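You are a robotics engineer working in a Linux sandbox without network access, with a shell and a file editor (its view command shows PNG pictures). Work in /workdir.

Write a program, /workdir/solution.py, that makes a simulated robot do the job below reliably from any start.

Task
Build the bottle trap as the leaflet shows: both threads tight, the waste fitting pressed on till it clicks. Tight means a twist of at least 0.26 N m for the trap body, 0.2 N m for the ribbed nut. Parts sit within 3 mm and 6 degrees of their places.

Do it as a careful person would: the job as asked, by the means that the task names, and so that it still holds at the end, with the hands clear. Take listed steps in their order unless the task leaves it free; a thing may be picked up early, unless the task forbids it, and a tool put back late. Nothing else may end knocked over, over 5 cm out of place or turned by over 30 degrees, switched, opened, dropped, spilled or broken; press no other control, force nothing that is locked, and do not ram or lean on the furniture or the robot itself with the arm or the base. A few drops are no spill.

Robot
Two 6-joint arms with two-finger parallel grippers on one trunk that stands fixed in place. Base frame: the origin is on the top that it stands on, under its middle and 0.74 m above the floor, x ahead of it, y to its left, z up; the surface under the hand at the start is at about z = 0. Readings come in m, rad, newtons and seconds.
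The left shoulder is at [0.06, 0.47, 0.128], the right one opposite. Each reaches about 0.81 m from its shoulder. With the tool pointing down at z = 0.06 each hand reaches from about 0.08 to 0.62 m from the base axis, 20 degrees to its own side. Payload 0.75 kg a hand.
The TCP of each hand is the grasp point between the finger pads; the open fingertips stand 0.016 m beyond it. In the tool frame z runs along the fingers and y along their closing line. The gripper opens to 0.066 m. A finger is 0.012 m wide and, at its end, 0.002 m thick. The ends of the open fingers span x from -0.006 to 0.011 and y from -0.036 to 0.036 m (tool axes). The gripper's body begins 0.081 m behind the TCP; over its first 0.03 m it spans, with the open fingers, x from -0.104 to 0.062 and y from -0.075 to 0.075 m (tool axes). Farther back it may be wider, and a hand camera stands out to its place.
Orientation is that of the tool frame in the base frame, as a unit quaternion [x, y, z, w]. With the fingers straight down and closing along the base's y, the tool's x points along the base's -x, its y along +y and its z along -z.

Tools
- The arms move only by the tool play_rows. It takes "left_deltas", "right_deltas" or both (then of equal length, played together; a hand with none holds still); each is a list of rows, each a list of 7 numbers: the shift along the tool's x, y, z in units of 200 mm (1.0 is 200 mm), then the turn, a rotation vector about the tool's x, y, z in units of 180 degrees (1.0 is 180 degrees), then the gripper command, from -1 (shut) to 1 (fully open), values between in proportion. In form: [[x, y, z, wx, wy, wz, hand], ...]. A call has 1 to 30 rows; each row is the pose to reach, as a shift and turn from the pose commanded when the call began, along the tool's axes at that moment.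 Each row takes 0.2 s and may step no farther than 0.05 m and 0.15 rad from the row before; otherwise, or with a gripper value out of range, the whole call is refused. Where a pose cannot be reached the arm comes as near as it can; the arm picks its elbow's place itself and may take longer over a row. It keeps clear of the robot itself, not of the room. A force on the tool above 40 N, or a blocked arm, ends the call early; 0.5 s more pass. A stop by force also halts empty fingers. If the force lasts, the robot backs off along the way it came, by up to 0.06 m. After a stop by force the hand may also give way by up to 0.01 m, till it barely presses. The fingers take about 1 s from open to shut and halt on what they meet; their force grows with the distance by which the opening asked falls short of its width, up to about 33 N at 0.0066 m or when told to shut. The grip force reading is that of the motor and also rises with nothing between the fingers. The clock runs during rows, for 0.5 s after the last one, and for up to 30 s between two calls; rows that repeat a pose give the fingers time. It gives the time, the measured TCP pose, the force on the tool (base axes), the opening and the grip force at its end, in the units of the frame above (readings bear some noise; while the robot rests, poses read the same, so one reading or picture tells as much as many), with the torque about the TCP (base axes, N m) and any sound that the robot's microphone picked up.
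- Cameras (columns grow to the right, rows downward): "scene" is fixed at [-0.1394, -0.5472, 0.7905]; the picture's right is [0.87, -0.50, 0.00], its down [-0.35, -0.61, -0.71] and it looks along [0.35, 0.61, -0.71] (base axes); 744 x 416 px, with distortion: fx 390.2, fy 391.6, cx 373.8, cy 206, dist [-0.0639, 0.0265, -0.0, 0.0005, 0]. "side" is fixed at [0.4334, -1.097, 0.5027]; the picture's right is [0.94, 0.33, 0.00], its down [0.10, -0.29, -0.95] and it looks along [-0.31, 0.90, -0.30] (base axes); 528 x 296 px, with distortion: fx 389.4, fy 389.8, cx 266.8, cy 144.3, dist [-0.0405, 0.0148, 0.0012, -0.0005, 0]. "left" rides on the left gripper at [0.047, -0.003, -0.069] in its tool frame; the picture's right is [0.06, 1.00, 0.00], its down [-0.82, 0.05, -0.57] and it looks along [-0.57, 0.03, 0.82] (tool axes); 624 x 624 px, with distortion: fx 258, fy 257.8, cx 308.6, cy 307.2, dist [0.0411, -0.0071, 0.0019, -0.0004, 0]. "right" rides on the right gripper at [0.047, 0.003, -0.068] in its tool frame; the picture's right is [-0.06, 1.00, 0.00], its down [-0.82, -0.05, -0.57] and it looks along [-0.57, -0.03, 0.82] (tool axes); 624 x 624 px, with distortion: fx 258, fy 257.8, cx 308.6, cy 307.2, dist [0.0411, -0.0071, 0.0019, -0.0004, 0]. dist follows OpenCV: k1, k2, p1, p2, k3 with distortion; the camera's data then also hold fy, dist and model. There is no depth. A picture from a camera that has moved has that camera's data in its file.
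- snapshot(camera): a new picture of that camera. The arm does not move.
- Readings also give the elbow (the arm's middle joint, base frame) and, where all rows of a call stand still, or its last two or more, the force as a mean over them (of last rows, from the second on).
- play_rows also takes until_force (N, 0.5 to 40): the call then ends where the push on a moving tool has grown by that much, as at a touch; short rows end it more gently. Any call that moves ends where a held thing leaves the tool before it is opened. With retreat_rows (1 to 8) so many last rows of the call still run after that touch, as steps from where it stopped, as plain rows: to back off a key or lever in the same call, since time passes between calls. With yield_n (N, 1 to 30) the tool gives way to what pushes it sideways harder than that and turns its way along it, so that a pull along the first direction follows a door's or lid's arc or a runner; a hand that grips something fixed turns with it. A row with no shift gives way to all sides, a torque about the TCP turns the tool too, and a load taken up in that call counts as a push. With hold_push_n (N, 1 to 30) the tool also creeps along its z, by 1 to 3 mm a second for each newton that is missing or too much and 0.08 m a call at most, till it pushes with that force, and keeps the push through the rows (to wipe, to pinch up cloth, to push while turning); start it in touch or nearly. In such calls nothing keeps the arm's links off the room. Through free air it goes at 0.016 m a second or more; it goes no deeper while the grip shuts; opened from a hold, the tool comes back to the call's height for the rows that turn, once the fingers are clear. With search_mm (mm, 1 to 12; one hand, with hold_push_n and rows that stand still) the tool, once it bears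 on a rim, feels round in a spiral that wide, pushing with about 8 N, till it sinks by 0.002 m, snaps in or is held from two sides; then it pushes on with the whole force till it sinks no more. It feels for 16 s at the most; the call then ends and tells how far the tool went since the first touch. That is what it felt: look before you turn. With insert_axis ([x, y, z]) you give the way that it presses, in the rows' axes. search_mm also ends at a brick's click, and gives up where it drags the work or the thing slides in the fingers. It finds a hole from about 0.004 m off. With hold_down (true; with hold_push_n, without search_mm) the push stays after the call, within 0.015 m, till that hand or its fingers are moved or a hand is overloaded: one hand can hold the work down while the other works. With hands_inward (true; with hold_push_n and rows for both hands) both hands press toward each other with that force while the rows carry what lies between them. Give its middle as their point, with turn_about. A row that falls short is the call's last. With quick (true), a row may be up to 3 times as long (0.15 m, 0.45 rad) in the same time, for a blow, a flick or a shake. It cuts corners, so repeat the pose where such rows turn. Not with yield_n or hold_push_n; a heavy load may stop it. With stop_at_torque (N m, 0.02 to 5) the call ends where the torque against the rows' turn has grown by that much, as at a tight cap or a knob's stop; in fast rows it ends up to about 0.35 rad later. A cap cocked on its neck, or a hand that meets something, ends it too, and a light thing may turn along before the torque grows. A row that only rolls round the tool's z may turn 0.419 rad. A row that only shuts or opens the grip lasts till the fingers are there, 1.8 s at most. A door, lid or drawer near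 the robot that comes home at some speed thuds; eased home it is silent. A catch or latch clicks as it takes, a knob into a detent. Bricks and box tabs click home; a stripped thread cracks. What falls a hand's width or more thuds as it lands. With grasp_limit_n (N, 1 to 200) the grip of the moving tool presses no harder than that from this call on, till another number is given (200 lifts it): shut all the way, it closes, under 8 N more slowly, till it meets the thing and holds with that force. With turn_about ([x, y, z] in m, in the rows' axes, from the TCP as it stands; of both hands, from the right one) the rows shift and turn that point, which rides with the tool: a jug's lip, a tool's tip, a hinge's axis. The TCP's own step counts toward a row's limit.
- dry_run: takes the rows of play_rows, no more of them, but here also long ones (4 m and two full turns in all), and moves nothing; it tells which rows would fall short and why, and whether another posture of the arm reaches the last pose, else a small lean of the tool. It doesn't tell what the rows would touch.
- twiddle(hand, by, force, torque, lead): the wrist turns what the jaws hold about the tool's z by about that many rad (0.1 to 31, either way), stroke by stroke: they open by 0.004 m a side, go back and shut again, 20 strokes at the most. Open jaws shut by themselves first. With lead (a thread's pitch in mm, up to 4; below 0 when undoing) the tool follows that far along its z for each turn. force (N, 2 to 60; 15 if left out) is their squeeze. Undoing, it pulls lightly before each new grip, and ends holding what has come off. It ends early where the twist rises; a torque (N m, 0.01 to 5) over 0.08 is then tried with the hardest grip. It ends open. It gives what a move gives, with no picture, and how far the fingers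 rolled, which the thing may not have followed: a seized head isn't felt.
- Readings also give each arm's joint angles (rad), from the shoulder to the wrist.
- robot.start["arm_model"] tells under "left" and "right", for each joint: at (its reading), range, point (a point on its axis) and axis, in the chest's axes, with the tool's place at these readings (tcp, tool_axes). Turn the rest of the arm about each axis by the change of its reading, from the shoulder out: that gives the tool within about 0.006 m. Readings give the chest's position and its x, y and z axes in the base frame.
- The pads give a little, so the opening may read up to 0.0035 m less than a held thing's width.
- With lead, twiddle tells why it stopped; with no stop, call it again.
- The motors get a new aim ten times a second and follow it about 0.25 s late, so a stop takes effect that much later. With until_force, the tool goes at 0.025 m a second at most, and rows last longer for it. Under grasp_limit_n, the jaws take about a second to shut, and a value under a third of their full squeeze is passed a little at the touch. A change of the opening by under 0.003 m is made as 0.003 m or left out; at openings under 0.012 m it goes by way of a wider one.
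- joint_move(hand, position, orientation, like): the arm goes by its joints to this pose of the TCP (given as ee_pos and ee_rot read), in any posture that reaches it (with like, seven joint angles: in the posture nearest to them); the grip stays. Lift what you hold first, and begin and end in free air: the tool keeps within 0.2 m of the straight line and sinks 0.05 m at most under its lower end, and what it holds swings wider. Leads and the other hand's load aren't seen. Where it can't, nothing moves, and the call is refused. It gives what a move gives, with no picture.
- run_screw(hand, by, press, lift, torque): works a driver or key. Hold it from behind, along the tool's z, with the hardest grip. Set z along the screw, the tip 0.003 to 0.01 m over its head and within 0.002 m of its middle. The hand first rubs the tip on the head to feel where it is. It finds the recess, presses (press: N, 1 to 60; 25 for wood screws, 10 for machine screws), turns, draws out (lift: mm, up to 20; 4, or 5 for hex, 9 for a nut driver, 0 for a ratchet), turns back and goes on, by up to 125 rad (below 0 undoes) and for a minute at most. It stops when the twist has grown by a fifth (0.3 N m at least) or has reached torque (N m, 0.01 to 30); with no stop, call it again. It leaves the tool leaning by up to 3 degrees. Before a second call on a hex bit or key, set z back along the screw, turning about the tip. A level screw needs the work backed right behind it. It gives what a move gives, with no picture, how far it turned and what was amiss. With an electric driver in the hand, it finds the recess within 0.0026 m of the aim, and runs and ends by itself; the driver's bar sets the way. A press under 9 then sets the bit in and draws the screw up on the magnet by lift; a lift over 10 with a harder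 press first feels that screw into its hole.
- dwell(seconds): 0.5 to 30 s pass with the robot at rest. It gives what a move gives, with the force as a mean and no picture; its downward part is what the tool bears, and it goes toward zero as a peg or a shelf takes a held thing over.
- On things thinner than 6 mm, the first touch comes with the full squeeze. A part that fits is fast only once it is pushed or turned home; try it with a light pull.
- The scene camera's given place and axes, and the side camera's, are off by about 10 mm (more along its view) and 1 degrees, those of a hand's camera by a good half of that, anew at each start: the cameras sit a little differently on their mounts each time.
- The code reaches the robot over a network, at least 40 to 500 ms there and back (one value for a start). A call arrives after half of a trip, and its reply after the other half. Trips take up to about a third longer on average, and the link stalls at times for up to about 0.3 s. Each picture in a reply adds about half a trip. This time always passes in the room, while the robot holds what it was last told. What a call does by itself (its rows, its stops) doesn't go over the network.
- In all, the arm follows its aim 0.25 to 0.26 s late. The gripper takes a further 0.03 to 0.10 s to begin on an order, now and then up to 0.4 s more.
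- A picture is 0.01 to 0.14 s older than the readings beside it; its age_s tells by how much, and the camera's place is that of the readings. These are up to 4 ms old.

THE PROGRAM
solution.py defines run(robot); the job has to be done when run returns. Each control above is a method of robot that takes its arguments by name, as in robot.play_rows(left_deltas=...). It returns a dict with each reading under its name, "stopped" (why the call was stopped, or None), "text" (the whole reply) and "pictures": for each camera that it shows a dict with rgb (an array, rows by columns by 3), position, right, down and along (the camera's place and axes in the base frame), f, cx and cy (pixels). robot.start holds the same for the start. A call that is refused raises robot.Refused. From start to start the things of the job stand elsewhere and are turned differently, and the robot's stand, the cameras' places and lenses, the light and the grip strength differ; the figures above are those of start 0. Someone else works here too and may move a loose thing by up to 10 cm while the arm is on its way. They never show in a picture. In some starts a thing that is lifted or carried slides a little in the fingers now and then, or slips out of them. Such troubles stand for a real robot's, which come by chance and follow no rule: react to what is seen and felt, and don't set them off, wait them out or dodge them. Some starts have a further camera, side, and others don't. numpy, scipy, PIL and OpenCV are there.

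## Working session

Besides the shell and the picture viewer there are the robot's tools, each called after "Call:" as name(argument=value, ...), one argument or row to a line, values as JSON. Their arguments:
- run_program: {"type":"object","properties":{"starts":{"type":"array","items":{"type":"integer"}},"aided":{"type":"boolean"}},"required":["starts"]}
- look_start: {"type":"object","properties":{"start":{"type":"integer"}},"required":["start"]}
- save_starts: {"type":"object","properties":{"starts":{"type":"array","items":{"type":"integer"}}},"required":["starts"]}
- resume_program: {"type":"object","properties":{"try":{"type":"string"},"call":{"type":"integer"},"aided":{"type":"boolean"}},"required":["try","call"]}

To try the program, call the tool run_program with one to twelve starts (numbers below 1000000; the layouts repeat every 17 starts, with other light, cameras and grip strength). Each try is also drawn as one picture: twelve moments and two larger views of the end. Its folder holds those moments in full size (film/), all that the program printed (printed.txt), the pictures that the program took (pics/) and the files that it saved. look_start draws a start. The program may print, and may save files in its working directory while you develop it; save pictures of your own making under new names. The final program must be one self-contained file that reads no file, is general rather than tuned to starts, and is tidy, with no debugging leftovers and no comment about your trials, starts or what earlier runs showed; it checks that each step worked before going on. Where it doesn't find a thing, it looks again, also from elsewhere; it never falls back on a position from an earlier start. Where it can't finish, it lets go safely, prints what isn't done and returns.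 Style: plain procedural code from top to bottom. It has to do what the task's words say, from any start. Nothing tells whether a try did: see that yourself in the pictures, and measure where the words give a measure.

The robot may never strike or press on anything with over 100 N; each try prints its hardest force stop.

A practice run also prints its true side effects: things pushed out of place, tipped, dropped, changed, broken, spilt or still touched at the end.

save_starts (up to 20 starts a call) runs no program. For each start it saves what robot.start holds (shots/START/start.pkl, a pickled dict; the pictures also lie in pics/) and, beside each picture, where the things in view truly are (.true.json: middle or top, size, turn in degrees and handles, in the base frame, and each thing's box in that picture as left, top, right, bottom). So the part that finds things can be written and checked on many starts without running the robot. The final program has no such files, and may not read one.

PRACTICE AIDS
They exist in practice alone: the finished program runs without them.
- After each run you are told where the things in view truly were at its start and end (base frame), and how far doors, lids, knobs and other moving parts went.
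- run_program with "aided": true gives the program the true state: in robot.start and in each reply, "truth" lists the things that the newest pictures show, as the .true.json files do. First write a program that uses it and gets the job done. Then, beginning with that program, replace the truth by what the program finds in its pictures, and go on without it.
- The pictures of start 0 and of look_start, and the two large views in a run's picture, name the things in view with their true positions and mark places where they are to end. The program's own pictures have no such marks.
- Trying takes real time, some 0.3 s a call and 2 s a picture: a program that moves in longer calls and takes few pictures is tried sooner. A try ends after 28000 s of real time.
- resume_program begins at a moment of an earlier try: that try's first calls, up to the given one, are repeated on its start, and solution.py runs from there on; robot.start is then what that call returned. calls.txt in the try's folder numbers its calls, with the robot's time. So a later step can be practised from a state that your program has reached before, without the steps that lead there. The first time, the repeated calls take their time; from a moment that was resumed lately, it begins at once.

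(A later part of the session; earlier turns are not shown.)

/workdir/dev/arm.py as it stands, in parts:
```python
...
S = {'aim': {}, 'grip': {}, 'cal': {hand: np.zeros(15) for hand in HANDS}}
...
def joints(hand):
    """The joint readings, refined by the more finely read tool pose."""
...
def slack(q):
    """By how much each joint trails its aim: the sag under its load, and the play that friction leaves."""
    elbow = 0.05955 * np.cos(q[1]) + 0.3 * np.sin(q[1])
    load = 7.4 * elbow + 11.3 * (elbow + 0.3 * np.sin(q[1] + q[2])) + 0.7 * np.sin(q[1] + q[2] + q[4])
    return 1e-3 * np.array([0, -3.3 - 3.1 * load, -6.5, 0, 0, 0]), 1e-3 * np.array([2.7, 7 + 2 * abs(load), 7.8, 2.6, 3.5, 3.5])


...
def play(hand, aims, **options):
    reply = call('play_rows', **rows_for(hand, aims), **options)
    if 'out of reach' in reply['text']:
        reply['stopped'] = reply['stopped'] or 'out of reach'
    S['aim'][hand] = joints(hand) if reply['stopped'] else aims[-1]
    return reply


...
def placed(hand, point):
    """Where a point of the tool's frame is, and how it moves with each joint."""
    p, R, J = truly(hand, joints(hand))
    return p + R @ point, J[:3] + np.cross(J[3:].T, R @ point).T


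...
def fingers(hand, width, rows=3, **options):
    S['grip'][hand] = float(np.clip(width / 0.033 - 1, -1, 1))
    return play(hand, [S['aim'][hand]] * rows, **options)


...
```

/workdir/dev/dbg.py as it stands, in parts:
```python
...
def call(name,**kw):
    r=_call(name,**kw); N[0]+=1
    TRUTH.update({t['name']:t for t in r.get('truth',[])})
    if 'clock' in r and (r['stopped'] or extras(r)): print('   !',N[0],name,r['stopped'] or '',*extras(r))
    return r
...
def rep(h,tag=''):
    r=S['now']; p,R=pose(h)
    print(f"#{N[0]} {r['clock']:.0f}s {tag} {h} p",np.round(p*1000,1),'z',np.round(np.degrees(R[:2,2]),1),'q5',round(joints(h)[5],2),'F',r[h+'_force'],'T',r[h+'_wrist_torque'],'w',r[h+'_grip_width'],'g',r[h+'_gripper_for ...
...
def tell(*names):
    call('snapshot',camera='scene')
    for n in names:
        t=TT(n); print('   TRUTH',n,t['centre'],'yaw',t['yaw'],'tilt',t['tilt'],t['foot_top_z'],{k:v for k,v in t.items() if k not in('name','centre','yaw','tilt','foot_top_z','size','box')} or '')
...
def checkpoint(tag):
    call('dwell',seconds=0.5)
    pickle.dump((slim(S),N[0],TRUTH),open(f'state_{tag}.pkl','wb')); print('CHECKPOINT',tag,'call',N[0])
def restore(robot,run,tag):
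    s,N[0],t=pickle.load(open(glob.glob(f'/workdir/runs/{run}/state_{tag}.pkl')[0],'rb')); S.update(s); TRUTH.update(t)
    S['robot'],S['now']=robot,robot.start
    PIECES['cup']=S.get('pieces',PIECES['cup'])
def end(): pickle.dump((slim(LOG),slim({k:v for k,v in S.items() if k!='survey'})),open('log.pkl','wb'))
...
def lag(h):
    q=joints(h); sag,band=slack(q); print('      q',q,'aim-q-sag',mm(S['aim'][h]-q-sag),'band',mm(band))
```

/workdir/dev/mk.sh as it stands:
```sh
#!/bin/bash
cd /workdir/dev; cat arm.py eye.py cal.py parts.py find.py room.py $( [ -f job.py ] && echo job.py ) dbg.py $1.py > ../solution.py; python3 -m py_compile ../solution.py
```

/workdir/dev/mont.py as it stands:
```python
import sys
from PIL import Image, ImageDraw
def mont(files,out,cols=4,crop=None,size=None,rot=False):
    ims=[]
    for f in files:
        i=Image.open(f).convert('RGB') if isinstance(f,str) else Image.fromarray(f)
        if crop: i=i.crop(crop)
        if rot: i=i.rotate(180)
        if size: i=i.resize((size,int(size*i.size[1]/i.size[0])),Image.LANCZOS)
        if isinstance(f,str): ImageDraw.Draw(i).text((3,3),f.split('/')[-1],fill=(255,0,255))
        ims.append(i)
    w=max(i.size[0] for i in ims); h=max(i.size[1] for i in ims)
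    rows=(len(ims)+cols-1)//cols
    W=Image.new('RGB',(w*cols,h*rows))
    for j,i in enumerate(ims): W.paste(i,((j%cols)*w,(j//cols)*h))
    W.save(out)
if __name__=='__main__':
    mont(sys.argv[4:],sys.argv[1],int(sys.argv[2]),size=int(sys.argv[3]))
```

```bash
cd /workdir; cat dev/find.py dev/room.py
```

```text
# ---------------------------------------------------------------- finding parts

HEIGHT = {name: 1e-3 * max(z for _, z in section) for name, section in SECTIONS.items()}
FLOOR, RIB = 0.004, 0.012
AREA, CELL = (np.array([-0.15, -0.5]), (480, 800)), 0.00125
HUE = {'ring': np.array([-1.0, 0.0, 1.0]), 'washer': np.array([1.0, -1.0, 0.0])}


def directions(image, faint):
    """The direction of edges, as cosine and sine of twice their normal's angle, fading where they are faint."""
    flat = cv2.GaussianBlur(np.log(np.float32(image) + 40), (0, 0), 0.8)
    gx, gy = cv2.Sobel(flat, -1, 1, 0) / 8, cv2.Sobel(flat, -1, 0, 1) / 8
    xx, xy, yy = (cv2.transform(product, np.full((1, 3), 1 / 3)) for product in (gx * gx, gx * gy, gy * gy))
    return np.dstack([xx - yy, 2 * xy]) / (xx + yy + faint ** 2)[..., None]


def grain(views, height):
    """The direction of edges on a level plane, over all views."""
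    total, count = np.zeros((2, *AREA[1]), np.float32), np.ones(AREA[1], np.float32)
    for view in views:
        eye = camera(view)[:3, 3]
        sight = eye[2] - height
        low, high = (np.int32(np.clip((eye[:2] + side * sight - AREA[0]) / CELL, 0, AREA[1])) for side in (-1, 1))
        if (high - low).min() < 10:
            continue
        flat, valid = overhead(view, view['rgb'].astype(np.float32), height, AREA[0] + CELL * low, high - low, CELL)
        total[:, low[0]:high[0], low[1]:high[1]] += valid * directions(flat.transpose(1, 0, 2), 0.03).T
        count[low[0]:high[0], low[1]:high[1]] += valid
    return total / count


def peaks(field, points, normal_angles, count):
    """The places where edges through these points, with these normals, match best, each with its match."""
    cells = np.int32(np.round(points / CELL)) + 50
    match = 0
    for channel, wave in zip(field, (np.cos, np.sin)):
        pattern = np.zeros((101, 101), np.float32)
        np.add.at(pattern, tuple(cells.T), wave(2 * normal_angles) / len(cells))
        match = match + cv2.filter2D(channel, -1, pattern, borderType=cv2.BORDER_CONSTANT)
    found = []
    for _ in range(count):
        i, j = np.unravel_index(match.argmax(), match.shape)
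        found.append((float(match[i, j]), AREA[0] + CELL * np.array([i, j])))
        match[max(i - 8, 0):i + 9, max(j - 8, 0):j + 9] = -1
    return found


def standing_guesses(name, views):
    top = max(z for _, z in SECTIONS[name]) if name != 'strainer' else SECTIONS[name][2][1]
    radii = [1e-3 * r for r, z in SECTIONS[name] if abs(z - top) < 1.8 and r > 10]
    angles = np.tile(np.radians(np.arange(0, 360, 2)), len(radii))
    points = np.repeat(radii, 180)[:, None] * np.c_[np.cos(angles), np.sin(angles)]
    found = []
    for base in (RIB, FLOOR / 2) if name in HUE else (FLOOR, 0.0):
        found += [(match, frame([*place, base])) for match, place in peaks(grain(views, base + top / 1000), points, angles, 5)]
    return [T for _, T in sorted(found, key=lambda guess: -guess[0])[:6]]


def lying_guesses(name, views):
    radius = 1e-3 * SECTIONS[name][1][0]
    field = grain(views, FLOOR + radius)
    along = np.tile(np.linspace(-0.4, 0.4, 50) * HEIGHT[name], 6)
    aside = np.repeat(radius * np.array([-1.1, -1.05, -1, 1, 1.05, 1.1]), 50)
    found = []
    for heading in np.radians(np.arange(0, 180, 5)):
        points = np.c_[along, aside] @ turn([0, 0, heading])[:2, :2].T
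        found += [(match, place, heading) for match, place in peaks(field, points, np.full(300, heading + np.pi / 2), 2)]
    guesses, taken = [], []
    for _, place, heading in sorted(found, key=lambda guess: -guess[0]):
        if len(taken) < 3 and all(np.linalg.norm(place - p) > 0.02 or abs(wrap(heading - h, np.pi)) > 0.4 for p, h in taken):
            taken.append((place, heading))
            for way in (heading, heading + np.pi):
                R = turn([0, 0, way]) @ turn([0, np.pi / 2, 0])
                guesses += [frame(np.r_[place, FLOOR + radius] - R[:, 2] * (HEIGHT[name] / 2 + shift), R) for shift in (-0.016, -0.008, 0, 0.008)]
    return guesses


def refine(name, T, views, spread, reaches=(4, 2), others=(), held=False):
    """Fit a part's pose (in the tool's frame if held) to the views; also gives the share of its outline that was found."""
    eyes = [np.linalg.inv(mount(view['hand']) if held else camera(view)) for view in views]
    around = [[(part, np.linalg.inv(camera(view)) @ where) for part, where in others] for view in views]
    counts = []

    def outlines(poses):
        seen = [part_outline(view, name, P, near) for view, P, near in zip(views, poses, around)]
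        counts[:] = [len(outline[1]) for outline in seen]
        return seen

    x, shares = fit(np.zeros(6), spread, lambda x: [eye @ shifted(T, x) for eye in eyes], outlines, reaches)
    return shifted(T, x), float(np.dot(shares, counts) / (sum(counts) + 20))


def locate(name, guesses, view, span, spread, others=(), held=False):
    """Like refine for one view, but first scanning round each guess by this span along the part's axes."""
    eye = np.linalg.inv(mount(view['hand']) if held else camera(view))
    near = [(part, np.linalg.inv(camera(view)) @ where) for part, where in others]
    field = cv2.GaussianBlur(directions(view['rgb'], 0.015), (0, 0), 0.8)
    steps = np.array(np.meshgrid(*[np.arange(-size, size + 1e-6, 0.0008) for size in span])).reshape(3, -1).T
    starts = []
    for T in guesses:
        _, points, tangents, _ = part_outline(view, name, eye @ T, near, 7.0)
        if len(points) < 10:
            continue
        nx, ny = normals(view, carry(eye @ T, points), tangents @ (eye @ T)[:3, :3].T)[1].T
        match = np.einsum('spc,pc->s', sample(field, project(view, carry(eye @ T, points + steps[:, None]))),
                          np.c_[nx * nx - ny * ny, 2 * nx * ny]) / (len(points) + 10)
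        for _ in range(3):
            step = steps[match.argmax()]
            starts.append((match.max(), shifted(T, np.r_[step, 0, 0, 0])))
            match[np.linalg.norm(steps - step, axis=1) < 0.002] = -1
    fits = [refine(name, T, [view], spread, (3, 2, 2), others, held) for _, T in sorted(starts, key=lambda start: -start[0])[:4]]
    return max(fits, key=lambda result: result[1], default=(guesses[0], 0.0))


def clearest(views, p, count):
    """The views that show this place largest."""
    def size(view):
        seen = carry(np.linalg.inv(camera(view)), p + 0.02 * np.r_[np.eye(3), -np.eye(3)])
        return np.mean(unhidden(view, project(view, seen)) & (seen[:, 2] > 0.03)) ** 2 / np.linalg.norm(seen[0])
    return sorted(views, key=size)[-count:]


def tint(name, T, views):
    """How strongly a rubber ring's own colour shows along its top."""
    r = 1e-3 * np.mean([r for r, _ in SECTIONS[name]])
    angles = np.radians(np.arange(0, 360, 10))
    points = carry(T, np.c_[r * np.cos(angles), r * np.sin(angles), np.full(36, HEIGHT[name])])
    colours = []
    for view in views:
        pixels = project(view, carry(np.linalg.inv(camera(view)), points))
        colours += list(sample(view['rgb'], pixels[None])[0][unhidden(view, pixels)])
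    colours = np.array(colours + [np.zeros(3)], float)
    return float(np.median(colours @ HUE[name] / (colours.max(1) + 10)))


def aim_outlet(T, views, others=()):
    """Turn the trap body about its axis so that its outlet lies where the views show it."""
    def match(P):
        total = []
        for view in views:
            seen = np.linalg.inv(camera(view)) @ P
            _, points, tangents, _ = part_outline(view, 'outlet', seen @ OUTLET, [('body', seen)])
            if len(points):
                shift, clear = seek_edges(view, *normals(view, carry(seen @ OUTLET, points), tangents @ (seen @ OUTLET)[:3, :3].T), 3, 0)
                total += list(clear ** 3 / (1 + (shift / 2) ** 2))
        return sum(total) / (len(total) + 30)
    turned = [shifted(T, [0, 0, 0, 0, 0, angle]) for angle in np.radians(np.arange(0, 360, 6))]
    return max((P for P in turned if P[2, 0] > -0.4), key=match)


def find(name, views, known):
    """The best pose for a part in these views, away from the known parts, and the share of its outline that was found."""
    guesses = standing_guesses(name, views) + (lying_guesses(name, views) if name == 'body' else [])
    best = (np.eye(4), 0.0)
    for T in guesses:
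        middle = carry(T, UP * HEIGHT[name] / 2)
        if any(np.linalg.norm((carry(P, UP * HEIGHT[part] / 2) - middle)[:2]) < 0.03 for part, P in known.items()):
            continue
        near = clearest(views, middle, 4)
        spread = [0.003, 0.003, 0.002, 0, 0, 0] if T[2, 2] > 0.5 else [0.002, 0.004, 0.006, 0.08, 0.02, 0]
        T, share = refine('barrel' if name == 'body' else name, T, near, spread, (5, 3, 2), list(known.items()))
        if name in HUE and tint(name, T, near) < 0.25:
            continue
        if S.get('verbose'): print('     ',name,np.round(T[:3,3]*1000),round(T[2,2]),round(share,2))
        if share > best[1]:
            best = (T, share)
    if name == 'body' and best[1]:
        near = clearest(views, carry(best[0], UP * HEIGHT[name] / 2), 5)
        best = refine(name, aim_outlet(best[0], near), near, [0.002, 0.002, 0.002, 0.02, 0.02, 0.1], others=list(known.items()))
    return best


def calibrate(views, shadows, things, reaches):
    """Fit joint offsets, camera mounts and the things' poses to the views of the things and of the fingers."""
    hands, names, first = list(shadows), list(things), dict(things)
    pairs = [(view, name) for view in views for name in names
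             if name not in PIECES or np.linalg.norm(camera(view)[:3, 3] - things[name][:3, 3]) < 0.42]

    def staged(x):
        S['cal'].update(zip(hands, x[:15 * len(hands)].reshape(-1, 15)))
        things.update({name: shifted(first[name], step) for name, step in zip(names, x[15 * len(hands):].reshape(-1, 6))})
        eyes = {id(view): np.linalg.inv(camera(view)) for view in views}
        return [np.linalg.inv(mount(hand)) for hand in hands] + [eyes[id(view)] @ things[name] for view, name in pairs]

    def outlines(poses):
        seen = [finger_outline(shadows[hand]) for hand in hands]
        for (view, name), T in zip(pairs, poses[len(hands):]):
            eye = T @ np.linalg.inv(things[name])
            others = [(part, eye @ things[part]) for part in names if part in PIECES and part != name]
            seen.append(part_outline(view, name, T, others) if name in PIECES else tray_outline(view, T))
        return seen

    spread = [CAL_SPREAD] * len(hands)
    for name in names:
        if name not in PIECES:
            spread.append([0.05, 0.05, 0, 0, 0, 0.2])
        else:
            spread.append([0.01, 0.01, 0.002, 0, 0, 0.1 * (name == 'body')] if things[name][2, 2] > 0.9 else [0.01] * 3 + [0.1] * 3)
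    x = np.concatenate([S['cal'][hand] for hand in hands] + [np.zeros(6 * len(names))])
    x, shares = fit(x, np.concatenate(spread), staged, outlines, reaches, np.zeros(len(x)))
    staged(x)
    for view in views:
        view.pop('free', None)
    return shares


# ---------------------------------------------------------------- getting about

SIDE = {'left': 1, 'right': -1}
GIRTH = {name: 1e-3 * max(r for r, _ in section) for name, section in SECTIONS.items()}


def box(x, y, z):
    return np.array(np.meshgrid(*[np.linspace(*span, max(2, int((span[1] - span[0]) / 0.014) + 1)) for span in (x, y, z)])).reshape(3, -1).T


def hand_points(width):
    """Points on the fingers, the gripper's body and the cameras, in the tool's frame."""
    tip = np.array([[-0.002, 0, 0.016], [0.009, 0, 0.016], [-0.002, 0.003, 0.016], [0.009, 0.003, 0.016]])
    knuckle = np.array([[-0.027, 0.005, -0.05], [0.03, 0.005, -0.05], [-0.02, 0.032, -0.05], [0.03, 0.032, -0.05]])
    finger = np.vstack([np.linspace(tip, knuckle, 8).reshape(-1, 3), box((-0.025, 0.028), (0.005, 0.036), (-0.08, -0.05))]) + [0, width / 2, 0]
    return np.vstack([finger, finger * [1, -1, 1], box((-0.035, 0.035), (-0.075, 0.075), (-0.11, -0.081)),
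                      box((-0.104, -0.04), (-0.024, 0.024), (-0.13, -0.09)), box((0.035, 0.064), (-0.02, 0.02), (-0.09, -0.063))])


def clearance(points, but=()):
    """How far these points stay from the parts, the mast and the places where the leaflet may lean."""
    x, y, z = points.T
    gaps = [np.hypot(x, y) - np.where(z < 0.1, 0.05, 0.03), np.maximum(np.abs(x - 0.115) * -1 + 0.2 + 0.4 * z, np.abs(y) - 0.34)]
    for name, T in S['things'].items():
        for piece, inner in PIECES.get(name, []) if name not in but else []:
            local = carry(np.linalg.inv(T @ inner), points)
            beyond = np.c_[np.hypot(local[:, 0], local[:, 1]) - GIRTH[piece], np.abs(local[:, 2] - HEIGHT[piece] / 2) - HEIGHT[piece] / 2]
            gaps.append(np.linalg.norm(np.maximum(beyond, 0), axis=1) + np.minimum(beyond.max(1), 0))
    return float(np.min(gaps))


def reachable(hand, p, R):
    q = posture(hand, p, R)
    return bool((q > LIMITS[0]).all() and (q < LIMITS[1]).all() and np.linalg.norm(truly(hand, q)[0] - p) < 1e-4)


def visit(hand, p, yaw=0.0, pitch=0.0, lean=0.0):
    """Swing to a place above the parts; the angles are in degrees, yaw counted from the arm's own bearing."""
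    p = np.array(p, float)
    R = down(bearing(hand, p) + SIDE[hand] * np.radians(yaw), np.radians(pitch), SIDE[hand] * np.radians(lean))
    if reachable(hand, p, R):
        swing(hand, posture(hand, p, R))
        return True
    return False


def park(hand):
    visit(hand, [0.2, SIDE[hand] * 0.45, 0.3])


def views_from(hand, spot, stations):
    """Look from each station: x and y (to the hand's own side) from the spot, height, and the angles of visit."""
    return [look(hand) for x, y, z, *angles in stations if visit(hand, [spot[0] + x, spot[1] + SIDE[hand] * y, z], *angles)]


def survey():
    """Calibrate both arms on the trays and find all parts."""
    views, shadows, things = [], {}, {}
    for hand in HANDS:
        seen = views_from(hand, [0.14, SIDE[hand] * 0.23], [(0, 0, 0.28, 0), (0, 0, 0.26, -85), (0, 0, 0.26, 85)])
        match, tray = max((find_tray(view) for view in seen), key=lambda guess: guess[0])
        seen += views_from(hand, tray[:2, 3], [(0.02, -0.03, 0.2, 165, -10), (-0.02, 0.09, 0.2, 0, 15), (0.07, 0.02, 0.21, 0, 0, -25),
                                               (-0.06, 0.02, 0.21, 0, 0, 25), (0, -0.04, 0.24, 0, -25), (0, -0.17, 0.2, 0)])
        shadows[hand] = dict(seen[0], rgb=np.uint8(np.sort([view['rgb'] for view in seen], 0)[-3:].mean(0)))
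        calibrate([], {hand: shadows[hand]}, {}, [45, 30, 15, 8, 4, 2])
        guesses = [find_tray(view) for view in seen[:3]]
        best = int(np.argmax([match for match, _ in guesses]))
        seen.insert(0, seen.pop(best))
        own = {hand: guesses[best][1]}
        for count in (1, 2, 3, 4, 6, len(seen)):
            calibrate(seen[:count], {hand: shadows[hand]}, own, [30, 20, 10, 4] if count < 4 else [15, 6, 3])
        things.update(own)
        views += seen
        park(hand)
    calibrate(views, shadows, things, [15, 8, 4, 2])
    parts = {}
    for name in ('ring', 'washer', 'nut', 'cup', 'tube', 'fitting', 'body', 'strainer'):
        parts[name], share = find(name, views, parts)
        print(name, np.round(parts[name][:3, 3], 4), round(share, 2))
    things.update(parts)
    for hand in HANDS:
        views += views_from(hand, things['cup'][:2, 3], [(0, 0.01, 0.22, 0), (0.02, 0, 0.14, 90), (0.02, 0, 0.14, -90), (0, 0.02, 0.13, 0),
                                                        (0, 0.05, 0.17, 0, 30), (0, 0.01, 0.19, 165)])
        park(hand)
    shares = calibrate(views, shadows, things, [6, 3, 2])
    S['things'] = things
    S['survey'] = views, shadows
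    print('shares', np.round(np.percentile([s for s in shares if s], [10, 50, 90]), 2))


def wake(robot):
    S['robot'], S['now'] = robot, robot.start
    learn_mounts(robot.start)
    for hand in HANDS:
        S['grip'][hand] = 1.0
        sync(hand)
        p, R = pose(hand)
        line(hand, np.r_[p[:2], max(p[2], 0.3)], R)
    for hand in HANDS:
        park(hand)
```

```bash
cd /workdir; cat dev/cal.py; cat runs/026_start5/printed.txt | tail -40; cat dev/show.py
```

```text
# ---------------------------------------------------------------- fingers and trays, which calibrate the arms

FINGER = 1e-3 * np.array([[-19.0, 6.4, -70.9], [-22.0, 7.9, -60.2], [-26.28, 6.93, -53.45], [-1.17, -0.1, 14.55],
                          [8.48, 0.36, 16.49], [18.41, 24.43, -35.57], [29.3, 22.2, -49.9], [26.8, 26.0, -59.2], [19.8, 34.0, -71.9]])
TRAY = np.array([0.1, 0.135, 0.013, 0.002, 0.0015])
CAL_SPREAD = np.r_[np.radians([0.8, 0.6, 0.6, 2.5, 2.5, 2.5]), [0.006] * 3, np.radians([0.6] * 3), 0.004, 0.002, 0.002]


def finger_points(view, side):
    return (FINGER + [0, view['width'] / 2, 0]) * [1, side, 1]


def unhidden(view, pixels):
    """Which pixels lie in the picture and clear of the fingers."""
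    if 'free' not in view:
        height, width = view['rgb'].shape[:2]
        free = np.zeros((height, width), np.uint8)
        free[4:-4, 4:-4] = 1
        for side in (-1, 1):
            corners = project(view, carry(np.linalg.inv(mount(view['hand'])), finger_points(view, side)))
            cv2.fillPoly(free, [np.int32(corners)], 0)
            cv2.polylines(free, [np.int32(corners)], True, 0, 11)
        view['free'] = free
    return sample(view['free'], pixels.reshape(-1, 1, 2)).reshape(pixels.shape[:-1]) > 0 if pixels.size else np.zeros(0, bool)


def finger_outline(view):
    points, tangents = [], []
    for side in (-1, 1):
        corners = finger_points(view, side)
        for a, b, count in ((2, 3, 30), (3, 4, 4), (4, 5, 30)):
            points.append(np.linspace(corners[a], corners[b], count + 2)[1:-1])
            tangents.append(np.tile(side * (corners[a] - corners[b]) / np.linalg.norm(corners[a] - corners[b]), (count, 1)))
    return view, np.vstack(points), np.vstack(tangents), 1


def tray_outline(view, T):
    eye = np.linalg.inv(T)[:3, 3]
    points, tangents = [], []
    for out, half, length in (((1, 0, 0), *TRAY[:2]), ((0, 1, 0), *TRAY[1::-1]), ((-1, 0, 0), *TRAY[:2]), ((0, -1, 0), *TRAY[1::-1])):
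        out = np.array(out, float)
        beyond = eye @ out - half
        radius = TRAY[4] if beyond > 0 else TRAY[3]
        level = radius if beyond > 0 else TRAY[2] - radius
        slant = np.arctan2(-beyond, eye[2] - level)
        middle = out * (half - radius + radius * np.cos(slant)) + UP * (level + radius * np.sin(slant))
        steps = np.arange(0.02 - length, length - 0.019, 0.005)
        points.append(middle + steps[:, None] * np.cross(UP, out))
        tangents.append(np.tile(np.cross(UP, out), (len(steps), 1)))
    points, tangents = np.vstack(points), np.vstack(tangents)
    seen = carry(T, points)
    keep = (seen[:, 2] > 0.03) & unhidden(view, project(view, seen))
    return view, points[keep], tangents[keep], 1


def overhead(view, image, height, corner, shape, step):
    """The picture as it falls on a level plane, in rows along x, and where it is valid."""
    x, y = np.meshgrid(corner[0] + step * np.arange(shape[0]), corner[1] + step * np.arange(shape[1]), indexing='ij')
    seen = carry(np.linalg.inv(camera(view)), np.stack([x, y, np.full(x.shape, height)], -1))
    pixels = project(view, seen)
    unhidden(view, pixels[:1, :1])
    return sample(image, pixels), (seen[..., 2] > 0.03) & (sample(view['free'], pixels) > 0)


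def find_tray(view):
    """How well the dark tray on this hand's side stands out from the light table (0 to 1), and its rough place."""
    shoulder = SHOULDER[view['hand']]
    step, corner = 0.005, np.array([-0.2, shoulder[1] / 2 - 0.35])
    flat, valid = overhead(view, view['rgb'].mean(-1).astype(np.float32), 0.008, corner, (160, 140), step)
    light = np.float32(valid * np.clip((flat / np.percentile(flat[valid], 85) - 0.58) / 0.12, -1, 1))
    x, y = np.meshgrid(corner[0] + step * np.arange(160), corner[1] + step * np.arange(140), indexing='ij')
    possible = (np.hypot(x - shoulder[0], y - shoulder[1]) > 0.16) & (np.hypot(x, y) > 0.13) & (y * shoulder[1] > 0)
    x, y = np.meshgrid(*[step * np.arange(-42, 43)] * 2, indexing='ij')
    best = (-1, None)
    for yaw in np.radians(np.arange(0, 180, 3)):
        outside = np.maximum(np.abs(x * np.cos(yaw) + y * np.sin(yaw)) - TRAY[0], np.abs(y * np.cos(yaw) - x * np.sin(yaw)) - TRAY[1])
        pattern = np.where(outside > 0, 1.0 * (outside < 0.025), -0.3 - 0.7 * (outside > -0.025))
        match = possible * cv2.filter2D(light, -1, np.float32(pattern / np.abs(pattern).sum()), borderType=cv2.BORDER_CONSTANT)
        cell = np.unravel_index(match.argmax(), match.shape)
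        if match[cell] > best[0]:
            best = (match[cell], frame([*(corner + step * np.array(cell)), 0], turn([0, 0, yaw])))
    return best
   sight cup [145.1   0.3   1.2] moved [0.2 0.4 0.1] 0.77
   yaw 10 merit 0.0197
   sight body [129.3 275.2   4.9] moved [ 0.2 -0.  -0. ] 0.71
   sight body [129.1 275.2   4.8] moved [-0.2  0.  -0.1] 0.74
   miss [ 0.   0.1 -0.1] True
#199 424s shut left p [129.1 275.5  85.1] z [ 0. -0.] q5 -0.24 F [-1.2, 2.9, 5.0] T [0.07, -0.03, 0.03] w 0.0378 g 33.0
   held body [-0.1  0.2 80.4] tilt [ 0.3 -0. ] moved [-0.2  0.1 -0.5] 0.73
   TRUTH body [0.131, 0.262, 0.074] yaw -85.0 tilt 0 [0.034, 0.113] 
   held body [-0.1  0.2 80.5] tilt [ 0.3 -0. ] moved [-0.1 -0.   0.1] 0.63
   sight cup [144.7   0.    1.3] moved [-0.5 -0.3  0.2] 0.75
False [-0.4 -0.   0.2]
   TRUTH body [0.158, -0.005, 0.088] yaw -23.0 tilt 0 [0.049, 0.127] 
   TRUTH cup [0.147, 0.0, 0.024] yaw -21.0 tilt 0 [0.0, 0.048] 
[-0.4  0.3 -2.6]
#222 464s  left p [143.8  -0.5 127.2] z [0.3 0.4] q5 -1.47 F [0.4, -4.2, 2.2] T [0.0, -0.01, 0.01] w 0.0378 g 33.2
   TRUTH body [0.159, -0.005, 0.085] yaw -23.0 tilt 1 [0.046, 0.125] 
   TRUTH cup [0.147, 0.001, 0.024] yaw -21.0 tilt 1 [0.0, 0.049] 
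[-0.2  0.2 -2.7]
#224 467s  left p [144.   -0.5 127.2] z [0.3 0.4] q5 -1.47 F [0.7, -2.0, 3.9] T [0.28, 0.08, -0.01] w 0.0378 g 32.9
   TRUTH body [0.159, -0.005, 0.085] yaw -23.0 tilt 1 [0.046, 0.124] 
   TRUTH cup [0.147, 0.001, 0.024] yaw -21.0 tilt 0 [0.0, 0.049] 
[-0.1 -0.  -2.7]
#226 470s  left p [144.   -0.7 127.1] z [0.3 0.4] q5 -1.47 F [1.7, -5.6, 5.9] T [0.32, 0.08, 0.02] w 0.0378 g 32.8
   TRUTH body [0.159, -0.005, 0.085] yaw -23.0 tilt 0 [0.046, 0.124] 
   TRUTH cup [0.147, 0.0, 0.024] yaw -21.0 tilt 0 [0.0, 0.048] 
CHECKPOINT set call 228
   ! 229 twiddle  fingers rolled: 3.002 strokes: 2
#229 480s  left p [145.1  -1.1 126.8] z [0.5 0.2] q5 1.53 F [-0.6, 3.1, 1.1] T [-0.15, 0.03, 0.04] w 0.0579 g 0.1
   TRUTH body [0.135, 0.003, 0.085] yaw 165.0 tilt 0 [0.046, 0.124] 
   TRUTH cup [0.148, -0.001, 0.024] yaw 170.0 tilt 0 [0.0, 0.048] 
import sys,glob,pickle,os
sys.path.insert(0,'/workdir/dev')
from mont import mont
from PIL import Image, ImageDraw
import numpy as np
run=sorted(glob.glob('/workdir/runs/'+sys.argv[1]+'*'))[-1] if sys.argv[1]!='last' else sorted(glob.glob('/workdir/runs/*'))[-1]
f=[x for x in sorted(glob.glob(run+'/pics/*.png')) if not os.path.basename(x).startswith('000') and ('scene' not in x) and 'side' not in x]
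sel=eval('np.array(f)['+(sys.argv[2] if len(sys.argv)>2 else ':')+']')
crop=eval(sys.argv[3]) if len(sys.argv)>3 else (130,110,490,470)
print(run,len(f))
mont([str(s) for s in sel],'/workdir/pics/a.png',min(4,len(sel)),crop=crop,size=int(sys.argv[4]) if len(sys.argv)>4 else 420,rot=True)
```

```bash
cd /workdir; cat > dev/e7.py <<'EOF'
def roll(h,angle,rate=0.2,**o):
    a=S['aim'][h]; n=int(abs(angle)/rate)+1
    return play(h,[a+np.r_[np.zeros(5),angle*k/n] for k in range(1,n+1)]+[a+np.r_[np.zeros(5),angle]]*2,**o)
def run(robot):
  try:
    restore(robot,'026_start5','set')
    h='left'; rep(h); lag(h); tell('body','cup')
    J=placed(h,np.zeros(3))[1]
    base=S['aim'][h].copy()
    for push in (0.006,0.012,0.02,0.028):
        a=S['aim'][h].copy(); a[1]=base[1]-push/J[2,1]
        play(h,[a]*3); print('push',push); rep(h)
        for k in range(2):
            roll(h,0.53); rep(h); tell('body','cup')
    print(call('dwell',seconds=0.5)['text'][-600:])
  finally: end()
EOF
dev/mk.sh e7
```

```text
(no output)
```

Call:
resume_program(
  try="026_start5",
  call=228,
  aided=true,
)

```text
start 5: the program ran to its end; ended at 499 s after 22 calls; force stops 0; side effects: trap body is still touched; picture: runs/027_start5/film.png
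truly, at the start (base frame, m): sediment cup middle [0.101, 0.011, 0.024], turned -77.0 degrees; sealing ring middle [0.04, 0.226, 0.014], turned -84.0 degrees; dip tube middle [0.213, 0.241, 0.067], turned -133.0 degrees; rubber washer middle [0.084, -0.204, 0.015], turned -75.0 degrees; waste strainer middle [0.248, -0.213, 0.021], turned -100.0 degrees; trap body middle [0.132, 0.262, 0.043], turned -84.0 degrees; ribbed nut middle [0.123, -0.297, 0.017], turned -86.0 degrees; waste fitting middle [0.158, -0.183, 0.027], turned 138.0 degrees; trap leaflet middle [0.482, 0.052, 0.133], turned -77.0 degrees; trap parts tray middle [0.11, 0.233, 0.009], turned -84.0 degrees; waste parts tray middle [0.163, -0.229, 0.007], turned -75.0 degrees
truly, at the end (base frame, m): sediment cup middle [0.149, -0.003, 0.024], turned -55.0 degrees; sealing ring middle [0.148, -0.003, 0.038], turned 174.0 degrees; dip tube middle [0.213, 0.241, 0.067], turned -133.0 degrees; rubber washer middle [0.084, -0.204, 0.015], turned -75.0 degrees; waste strainer middle [0.248, -0.213, 0.021], turned -100.0 degrees; trap body middle [0.147, 0.01, 0.083], turned 95.0 degrees; ribbed nut middle [0.123, -0.297, 0.017], turned -86.0 degrees; waste fitting middle [0.158, -0.183, 0.027], turned 138.0 degrees; waste parts tray middle [0.163, -0.229, 0.007], turned -75.0 degrees; trap parts tray middle [0.11, 0.233, 0.009], turned -84.0 degrees; trap leaflet middle [0.482, 0.052, 0.133], turned -77.0 degrees
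48] 
push 0.012
#235 480s  left p [144.7  -1.5 126.9] z [0.3 0.2] q5 -0.41 F [-1.8, 12.8, 6.5] T [-0.18, 0.3, 0.04] w 0.0378 g 32.8
#236 482s  left p [145.   -2.1 126.6] z [0.3 0.3] q5 0.11 F [-1.5, 9.7, 6.6] T [-0.18, 0.02, 0.06] w 0.0378 g 32.3
   TRUTH body [0.142, -0.014, 0.085] yaw -114.0 tilt 0 [0.045, 0.124] 
   TRUTH cup [0.148, -0.002, 0.024] yaw -53.0 tilt 0 [0.0, 0.048] 
#238 484s  left p [145.2  -2.2 126.4] z [0.3 0.4] q5 0.64 F [-0.3, 2.3, 10.5] T [-0.1, -0.12, 0.06] w 0.0378 g 32.9
   TRUTH body [0.137, -0.01, 0.084] yaw -144.0 tilt 0 [0.045, 0.123] 
   TRUTH cup [0.148, -0.002, 0.024] yaw -54.0 tilt 0 [0.0, 0.048] 
push 0.02
#240 486s  left p [145.2  -2.3 126.3] z [0.3 0.4] q5 0.65 F [-0.3, 7.5, 16.8] T [0.19, 0.15, 0.05] w 0.0378 g 32.9
#241 488s  left p [145.2  -2.4 125.9] z [0.3 0.6] q5 1.17 F [-0.7, 4.7, 17.7] T [0.19, -0.12, 0.08] w 0.0378 g 33.0
   TRUTH body [0.135, -0.003, 0.084] yaw -175.0 tilt 0 [0.045, 0.123] 
   TRUTH cup [0.148, -0.002, 0.024] yaw -54.0 tilt 0 [0.0, 0.048] 
#243 491s  left p [145.3  -2.6 125.6] z [0.3 0.6] q5 1.7 F [-0.6, 3.3, 18.5] T [0.24, -0.01, 0.07] w 0.0378 g 32.9
   TRUTH body [0.136, 0.003, 0.084] yaw 155.0 tilt 0 [0.045, 0.123] 
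   TRUTH cup [0.148, -0.002, 0.024] yaw -54.0 tilt 0 [0.0, 0.048] 
push 0.028
#245 493s  left p [145.5  -2.6 125.5] z [0.4 0.6] q5 1.71 F [-0.6, 9.2, 20.9] T [-0.16, 0.12, 0.06] w 0.0378 g 33.4
#246 495s  left p [145.5  -2.7 125.3] z [0.4 0.6] q5 2.23 F [-1.1, 9.7, 21.2] T [-0.09, 0.12, 0.07] w 0.0378 g 32.7
   TRUTH body [0.141, 0.008, 0.084] yaw 125.0 tilt 0 [0.044, 0.123] 
   TRUTH cup [0.148, -0.002, 0.024] yaw -55.0 tilt 0 [0.0, 0.048] 
#248 497s  left p [145.6  -2.8 125. ] z [0.4 0.6] q5 2.76 F [-1.6, 15.7, 17.5] T [-0.38, 0.01, 0.05] w 0.0378 g 33.0
   TRUTH body [0.147, 0.011, 0.083] yaw 95.0 tilt 0 [0.044, 0.122] 
   TRUTH cup [0.149, -0.003, 0.024] yaw -55.0 tilt 0 [0.0, 0.048] 
t_grip_width: 0.0378
left_gripper_force: 32.6
left_joint angles: [1.398, 0.464, 0.0, 1.265, -0.026, 1.415, -2.766]
left_elbow: [0.092, 0.2851, 0.37]
right_ee_pos: [0.1979, -0.4476, 0.2983]
right_ee_rot: [-0.07, 0.997, 0.003, 0.01]
right_force: [-1.0, 0.0, -0.8]
right_mean force: [0.28, 0.12, -0.35]
right_wrist_torque: [0.02, 0.0, 0.0]
right_grip_width: 0.066
right_gripper_force: 0.1
right_joint angles: [0.154, -0.695, 0.0, 1.922, 0.003, 1.895, 0.016]
right_elbow: [-0.085, -0.493, 0.397]
chest position: [0.0, -0.0001, 0.128]
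chest axes: [[1.0, 0.0, 0.0001], [0.0, 1.0, 0.0], [-0.0001, 0.0, 1.0]]
```

```bash
cd /workdir; cat runs/027_start5/printed.txt | head -24; cat runs/027_start5/calls.txt | tail -25
```

```text
#228 472s  left p [144.   -0.4 127.2] z [0.3 0.4] q5 -1.47 F [0.0, -4.7, 6.1] T [0.31, 0.06, 0.0] w 0.0378 g 32.6
      q [-1.4    0.45   1.281  0.023  1.41  -1.471] aim-q-sag [-0.1 13.7 -1.7 -0.   1.4 -0. ] band [ 2.7 20.6  7.8  2.6  3.5  3.5]
   TRUTH body [0.159, -0.005, 0.085] yaw -23.0 tilt 0 [0.046, 0.124] 
   TRUTH cup [0.147, 0.0, 0.024] yaw -21.0 tilt 0 [0.0, 0.048] 
push 0.006
#230 474s  left p [144.2  -0.3 127.2] z [0.3 0.4] q5 -1.47 F [1.5, -8.5, 11.9] T [0.32, 0.02, 0.02] w 0.0378 g 33.1
#231 476s  left p [144.7  -1.1 127.1] z [0.3 0.2] q5 -0.95 F [-0.8, 3.0, 6.0] T [0.03, 0.09, 0.07] w 0.0378 g 32.9
   TRUTH body [0.155, -0.011, 0.085] yaw -53.0 tilt 0 [0.046, 0.124] 
   TRUTH cup [0.147, 0.0, 0.024] yaw -35.0 tilt 0 [0.0, 0.048] 
#233 478s  left p [144.6  -1.2 127.1] z [0.3 0.2] q5 -0.42 F [-1.5, 8.4, 2.7] T [-0.23, 0.03, 0.05] w 0.0378 g 32.8
   TRUTH body [0.149, -0.014, 0.085] yaw -84.0 tilt 0 [0.046, 0.124] 
   TRUTH cup [0.147, -0.001, 0.024] yaw -51.0 tilt 0 [0.0, 0.048] 
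push 0.012
#235 480s  left p [144.7  -1.5 126.9] z [0.3 0.2] q5 -0.41 F [-1.8, 12.8, 6.5] T [-0.18, 0.3, 0.04] w 0.0378 g 32.8
#236 482s  left p [145.   -2.1 126.6] z [0.3 0.3] q5 0.11 F [-1.5, 9.7, 6.6] T [-0.18, 0.02, 0.06] w 0.0378 g 32.3
   TRUTH body [0.142, -0.014, 0.085] yaw -114.0 tilt 0 [0.045, 0.124] 
   TRUTH cup [0.148, -0.002, 0.024] yaw -53.0 tilt 0 [0.0, 0.048] 
#238 484s  left p [145.2  -2.2 126.4] z [0.3 0.4] q5 0.64 F [-0.3, 2.3, 10.5] T [-0.1, -0.12, 0.06] w 0.0378 g 32.9
   TRUTH body [0.137, -0.01, 0.084] yaw -144.0 tilt 0 [0.045, 0.123] 
   TRUTH cup [0.148, -0.002, 0.024] yaw -54.0 tilt 0 [0.0, 0.048] 
push 0.02
#240 486s  left p [145.2  -2.3 126.3] z [0.3 0.4] q5 0.65 F [-0.3, 7.5, 16.8] T [0.19, 0.15, 0.05] w 0.0378 g 32.9
#241 488s  left p [145.2  -2.4 125.9] z [0.3 0.6] q5 1.17 F [-0.7, 4.7, 17.7] T [0.19, -0.12, 0.08] w 0.0378 g 33.0
   TRUTH body [0.135, -0.003, 0.084] yaw -175.0 tilt 0 [0.045, 0.123] 
226 469.6 s play_rows
227 470.0 s snapshot
228 471.6 s dwell
229 472.0 s snapshot
230 473.7 s play_rows
231 475.6 s play_rows
232 476.0 s snapshot
233 478.0 s play_rows
234 478.4 s snapshot
235 480.1 s play_rows
236 481.9 s play_rows
237 482.3 s snapshot
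238 484.3 s play_rows
239 484.7 s snapshot
240 486.4 s play_rows
241 488.2 s play_rows
242 488.6 s snapshot
243 490.7 s play_rows
244 491.1 s snapshot
245 492.7 s play_rows
246 494.6 s play_rows
247 494.9 s snapshot
248 497.1 s play_rows
249 497.4 s snapshot
250 499.0 s dwell
```

```bash
cd /workdir; cat > dev/e7.py <<'EOF'
def roll(h,angle,rate=0.2,**o):
    a=S['aim'][h]; n=int(abs(angle)/rate)+1
    return play(h,[a+np.r_[np.zeros(5),angle*k/n] for k in range(1,n+1)]+[a+np.r_[np.zeros(5),angle]]*2,**o)
def press(h,depth):
    q=joints(h); sag,band=slack(q); a=q+sag
    if depth: a[1]+=band[1]-depth/placed(h,np.zeros(3))[1][2,1]
    b=S['aim'][h]
    return play(h,[b+(a-b)*k/3 for k in (1,2,3,3,3)])
def run(robot):
  try:
    restore(robot,'026_start5','set')
    h='left'; rep(h); lag(h); tell('body','cup')
    press(h,0.015); rep(h)
    roll(h,2.85-joints(h)[5],0.3); rep(h); tell('body','cup')
    for stroke in range(2):
        press(h,0); rep(h,'eased'); fingers(h,0.05,4); roll(h,-2.85-joints(h)[5],0.4); rep(h,'back'); fingers(h,0,4); rep(h,'shut'); tell('body','cup')
        if stroke==1: checkpoint('third')
        press(h,0.015+0.008*stroke); rep(h,'pressed')
        for k in range(1 if stroke==0 else 12):
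            r=roll(h,5.7 if stroke==0 else 0.45,0.3 if stroke==0 else 0.1); rep(h); tell('body','cup')
  finally: end()
EOF
dev/mk.sh e7
```

```text
(no output)
```

Call:
resume_program(
  try="026_start5",
  call=228,
  aided=true,
)

```text
start 5: the program ran to its end; ended at 545 s after 43 calls; force stops 0; side effects: trap body is still touched; picture: runs/028_start5/film.png
truly, at the start (base frame, m): sediment cup middle [0.101, 0.011, 0.024], turned -77.0 degrees; sealing ring middle [0.04, 0.226, 0.014], turned -84.0 degrees; dip tube middle [0.213, 0.241, 0.067], turned -133.0 degrees; rubber washer middle [0.084, -0.204, 0.015], turned -75.0 degrees; waste strainer middle [0.248, -0.213, 0.021], turned -100.0 degrees; trap body middle [0.132, 0.262, 0.043], turned -84.0 degrees; ribbed nut middle [0.123, -0.297, 0.017], turned -86.0 degrees; waste fitting middle [0.158, -0.183, 0.027], turned 138.0 degrees; trap leaflet middle [0.482, 0.052, 0.133], turned -77.0 degrees; trap parts tray middle [0.11, 0.233, 0.009], turned -84.0 degrees; waste parts tray middle [0.163, -0.229, 0.007], turned -75.0 degrees
truly, at the end (base frame, m): sediment cup middle [0.152, -0.01, 0.024], turned 179.0 degrees; sealing ring middle [0.152, -0.01, 0.038], turned 48.0 degrees; dip tube middle [0.213, 0.241, 0.067], turned -133.0 degrees; rubber washer middle [0.084, -0.204, 0.015], turned -75.0 degrees; waste strainer middle [0.248, -0.213, 0.021], turned -100.0 degrees; trap body middle [0.139, -0.009, 0.079], turned 178.0 degrees; ribbed nut middle [0.123, -0.297, 0.017], turned -86.0 degrees; waste fitting middle [0.158, -0.183, 0.027], turned 138.0 degrees; waste parts tray middle [0.163, -0.229, 0.007], turned -75.0 degrees; trap parts tray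 middle [0.11, 0.233, 0.009], turned -84.0 degrees; trap leaflet middle [0.482, 0.052, 0.133], turned -77.0 degrees
t p [149.   -7.8 121. ] z [0.8 0.4] q5 -1.51 F [0.2, 0.1, 24.7] T [0.39, 0.23, 0.17] w 0.0369 g 33.1
   TRUTH body [0.161, 0.002, 0.08] yaw 49.0 tilt 0 [0.041, 0.119] 
   TRUTH cup [0.153, -0.008, 0.024] yaw -42.0 tilt 0 [0.0, 0.048] 
#254 522s  left p [149.4  -7.9 120.6] z [0.9 0.3] q5 -1.06 F [-0.6, 1.6, 22.8] T [0.33, 0.11, 0.1] w 0.0369 g 33.5
   TRUTH body [0.165, -0.003, 0.08] yaw 23.0 tilt 0 [0.041, 0.119] 
   TRUTH cup [0.153, -0.008, 0.024] yaw -43.0 tilt 0 [0.0, 0.048] 
#256 524s  left p [149.7  -8.1 120.1] z [0.9 0.4] q5 -0.61 F [1.2, -4.6, 25.6] T [0.31, 0.3, 0.09] w 0.0369 g 33.1
   TRUTH body [0.166, -0.009, 0.079] yaw -3.0 tilt 0 [0.04, 0.119] 
   TRUTH cup [0.153, -0.008, 0.024] yaw -44.0 tilt 0 [0.0, 0.048] 
#258 527s  left p [150.2  -8.3 119.9] z [0.9 0.3] q5 -0.16 F [2.2, -10.3, 26.0] T [0.5, 0.46, 0.09] w 0.0369 g 32.9
   TRUTH body [0.165, -0.015, 0.079] yaw -29.0 tilt 0 [0.04, 0.118] 
   TRUTH cup [0.153, -0.009, 0.024] yaw -45.0 tilt 0 [0.0, 0.048] 
#260 530s  left p [148.8  -8.7 119.6] z [0.8 0.2] q5 0.29 F [1.1, 1.8, 18.1] T [0.2, 0.37, 0.16] w 0.0369 g 33.0
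   TRUTH body [0.159, -0.02, 0.079] yaw -54.0 tilt 0 [0.04, 0.118] 
   TRUTH cup [0.151, -0.01, 0.024] yaw -53.0 tilt 0 [0.0, 0.048] 
#262 533s  left p [145.7  -9.9 119.5] z [0.4 0. ] q5 0.73 F [0.5, -5.3, 24.9] T [0.51, 0.32, 0.24] w 0.0369 g 32.6
   TRUTH body [0.15, -0.024, 0.079] yaw -80.0 tilt 0 [0.04, 0.118] 
   TRUTH cup [0.148, -0.011, 0.024] yaw -78.0 tilt 0 [0.0, 0.048] 
#264 536s  left p [147.5  -8.9 119.4] z [0.8 0.4] q5 1.18 F [-2.3, 6.5, 18.4] T [-0.12, 0.06, 0.22] w 0.0369 g 32.9
   TRUTH body [0.146, -0.022, 0.079] yaw -105.0 tilt 0 [0.04, 0.118] 
   TRUTH cup [0.149, -0.009, 0.024] yaw -104.0 tilt 0 [0.0, 0.048] 
#266 538s  left p [150.8  -9.5 119.3] z [1.1 0.1] q5 1.63 F [3.2, -9.8, 26.5] T [0.65, -0.05, 0.26] w 0.0369 g 32.4
   TRUTH body [0.144, -0.019, 0.079] yaw -131.0 tilt 0 [0.04, 0.118] 
   TRUTH cup [0.153, -0.009, 0.024] yaw -129.0 tilt 0 [0.0, 0.048] 
#268 541s  left p [151.  -11.1 119.4] z [ 1.2 -0.3] q5 2.08 F [3.1, -11.9, 24.6] T [0.31, 0.04, 0.26] w 0.0369 g 32.7
   TRUTH body [0.141, -0.016, 0.079] yaw -156.0 tilt 0 [0.04, 0.118] 
   TRUTH cup [0.153, -0.01, 0.024] yaw -155.0 tilt 0 [0.0, 0.048] 
#270 544s  left p [150.1 -10.8 119.4] z [ 0.9 -0.2] q5 2.54 F [-1.6, 11.6, 13.5] T [-0.85, 0.1, 0.11] w 0.0369 g 32.7
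   TRUTH body [0.139, -0.009, 0.079] yaw 178.0 tilt 0 [0.04, 0.118] 
   TRUTH cup [0.152, -0.01, 0.024] yaw 179.0 tilt 0 [0.0, 0.048]
```

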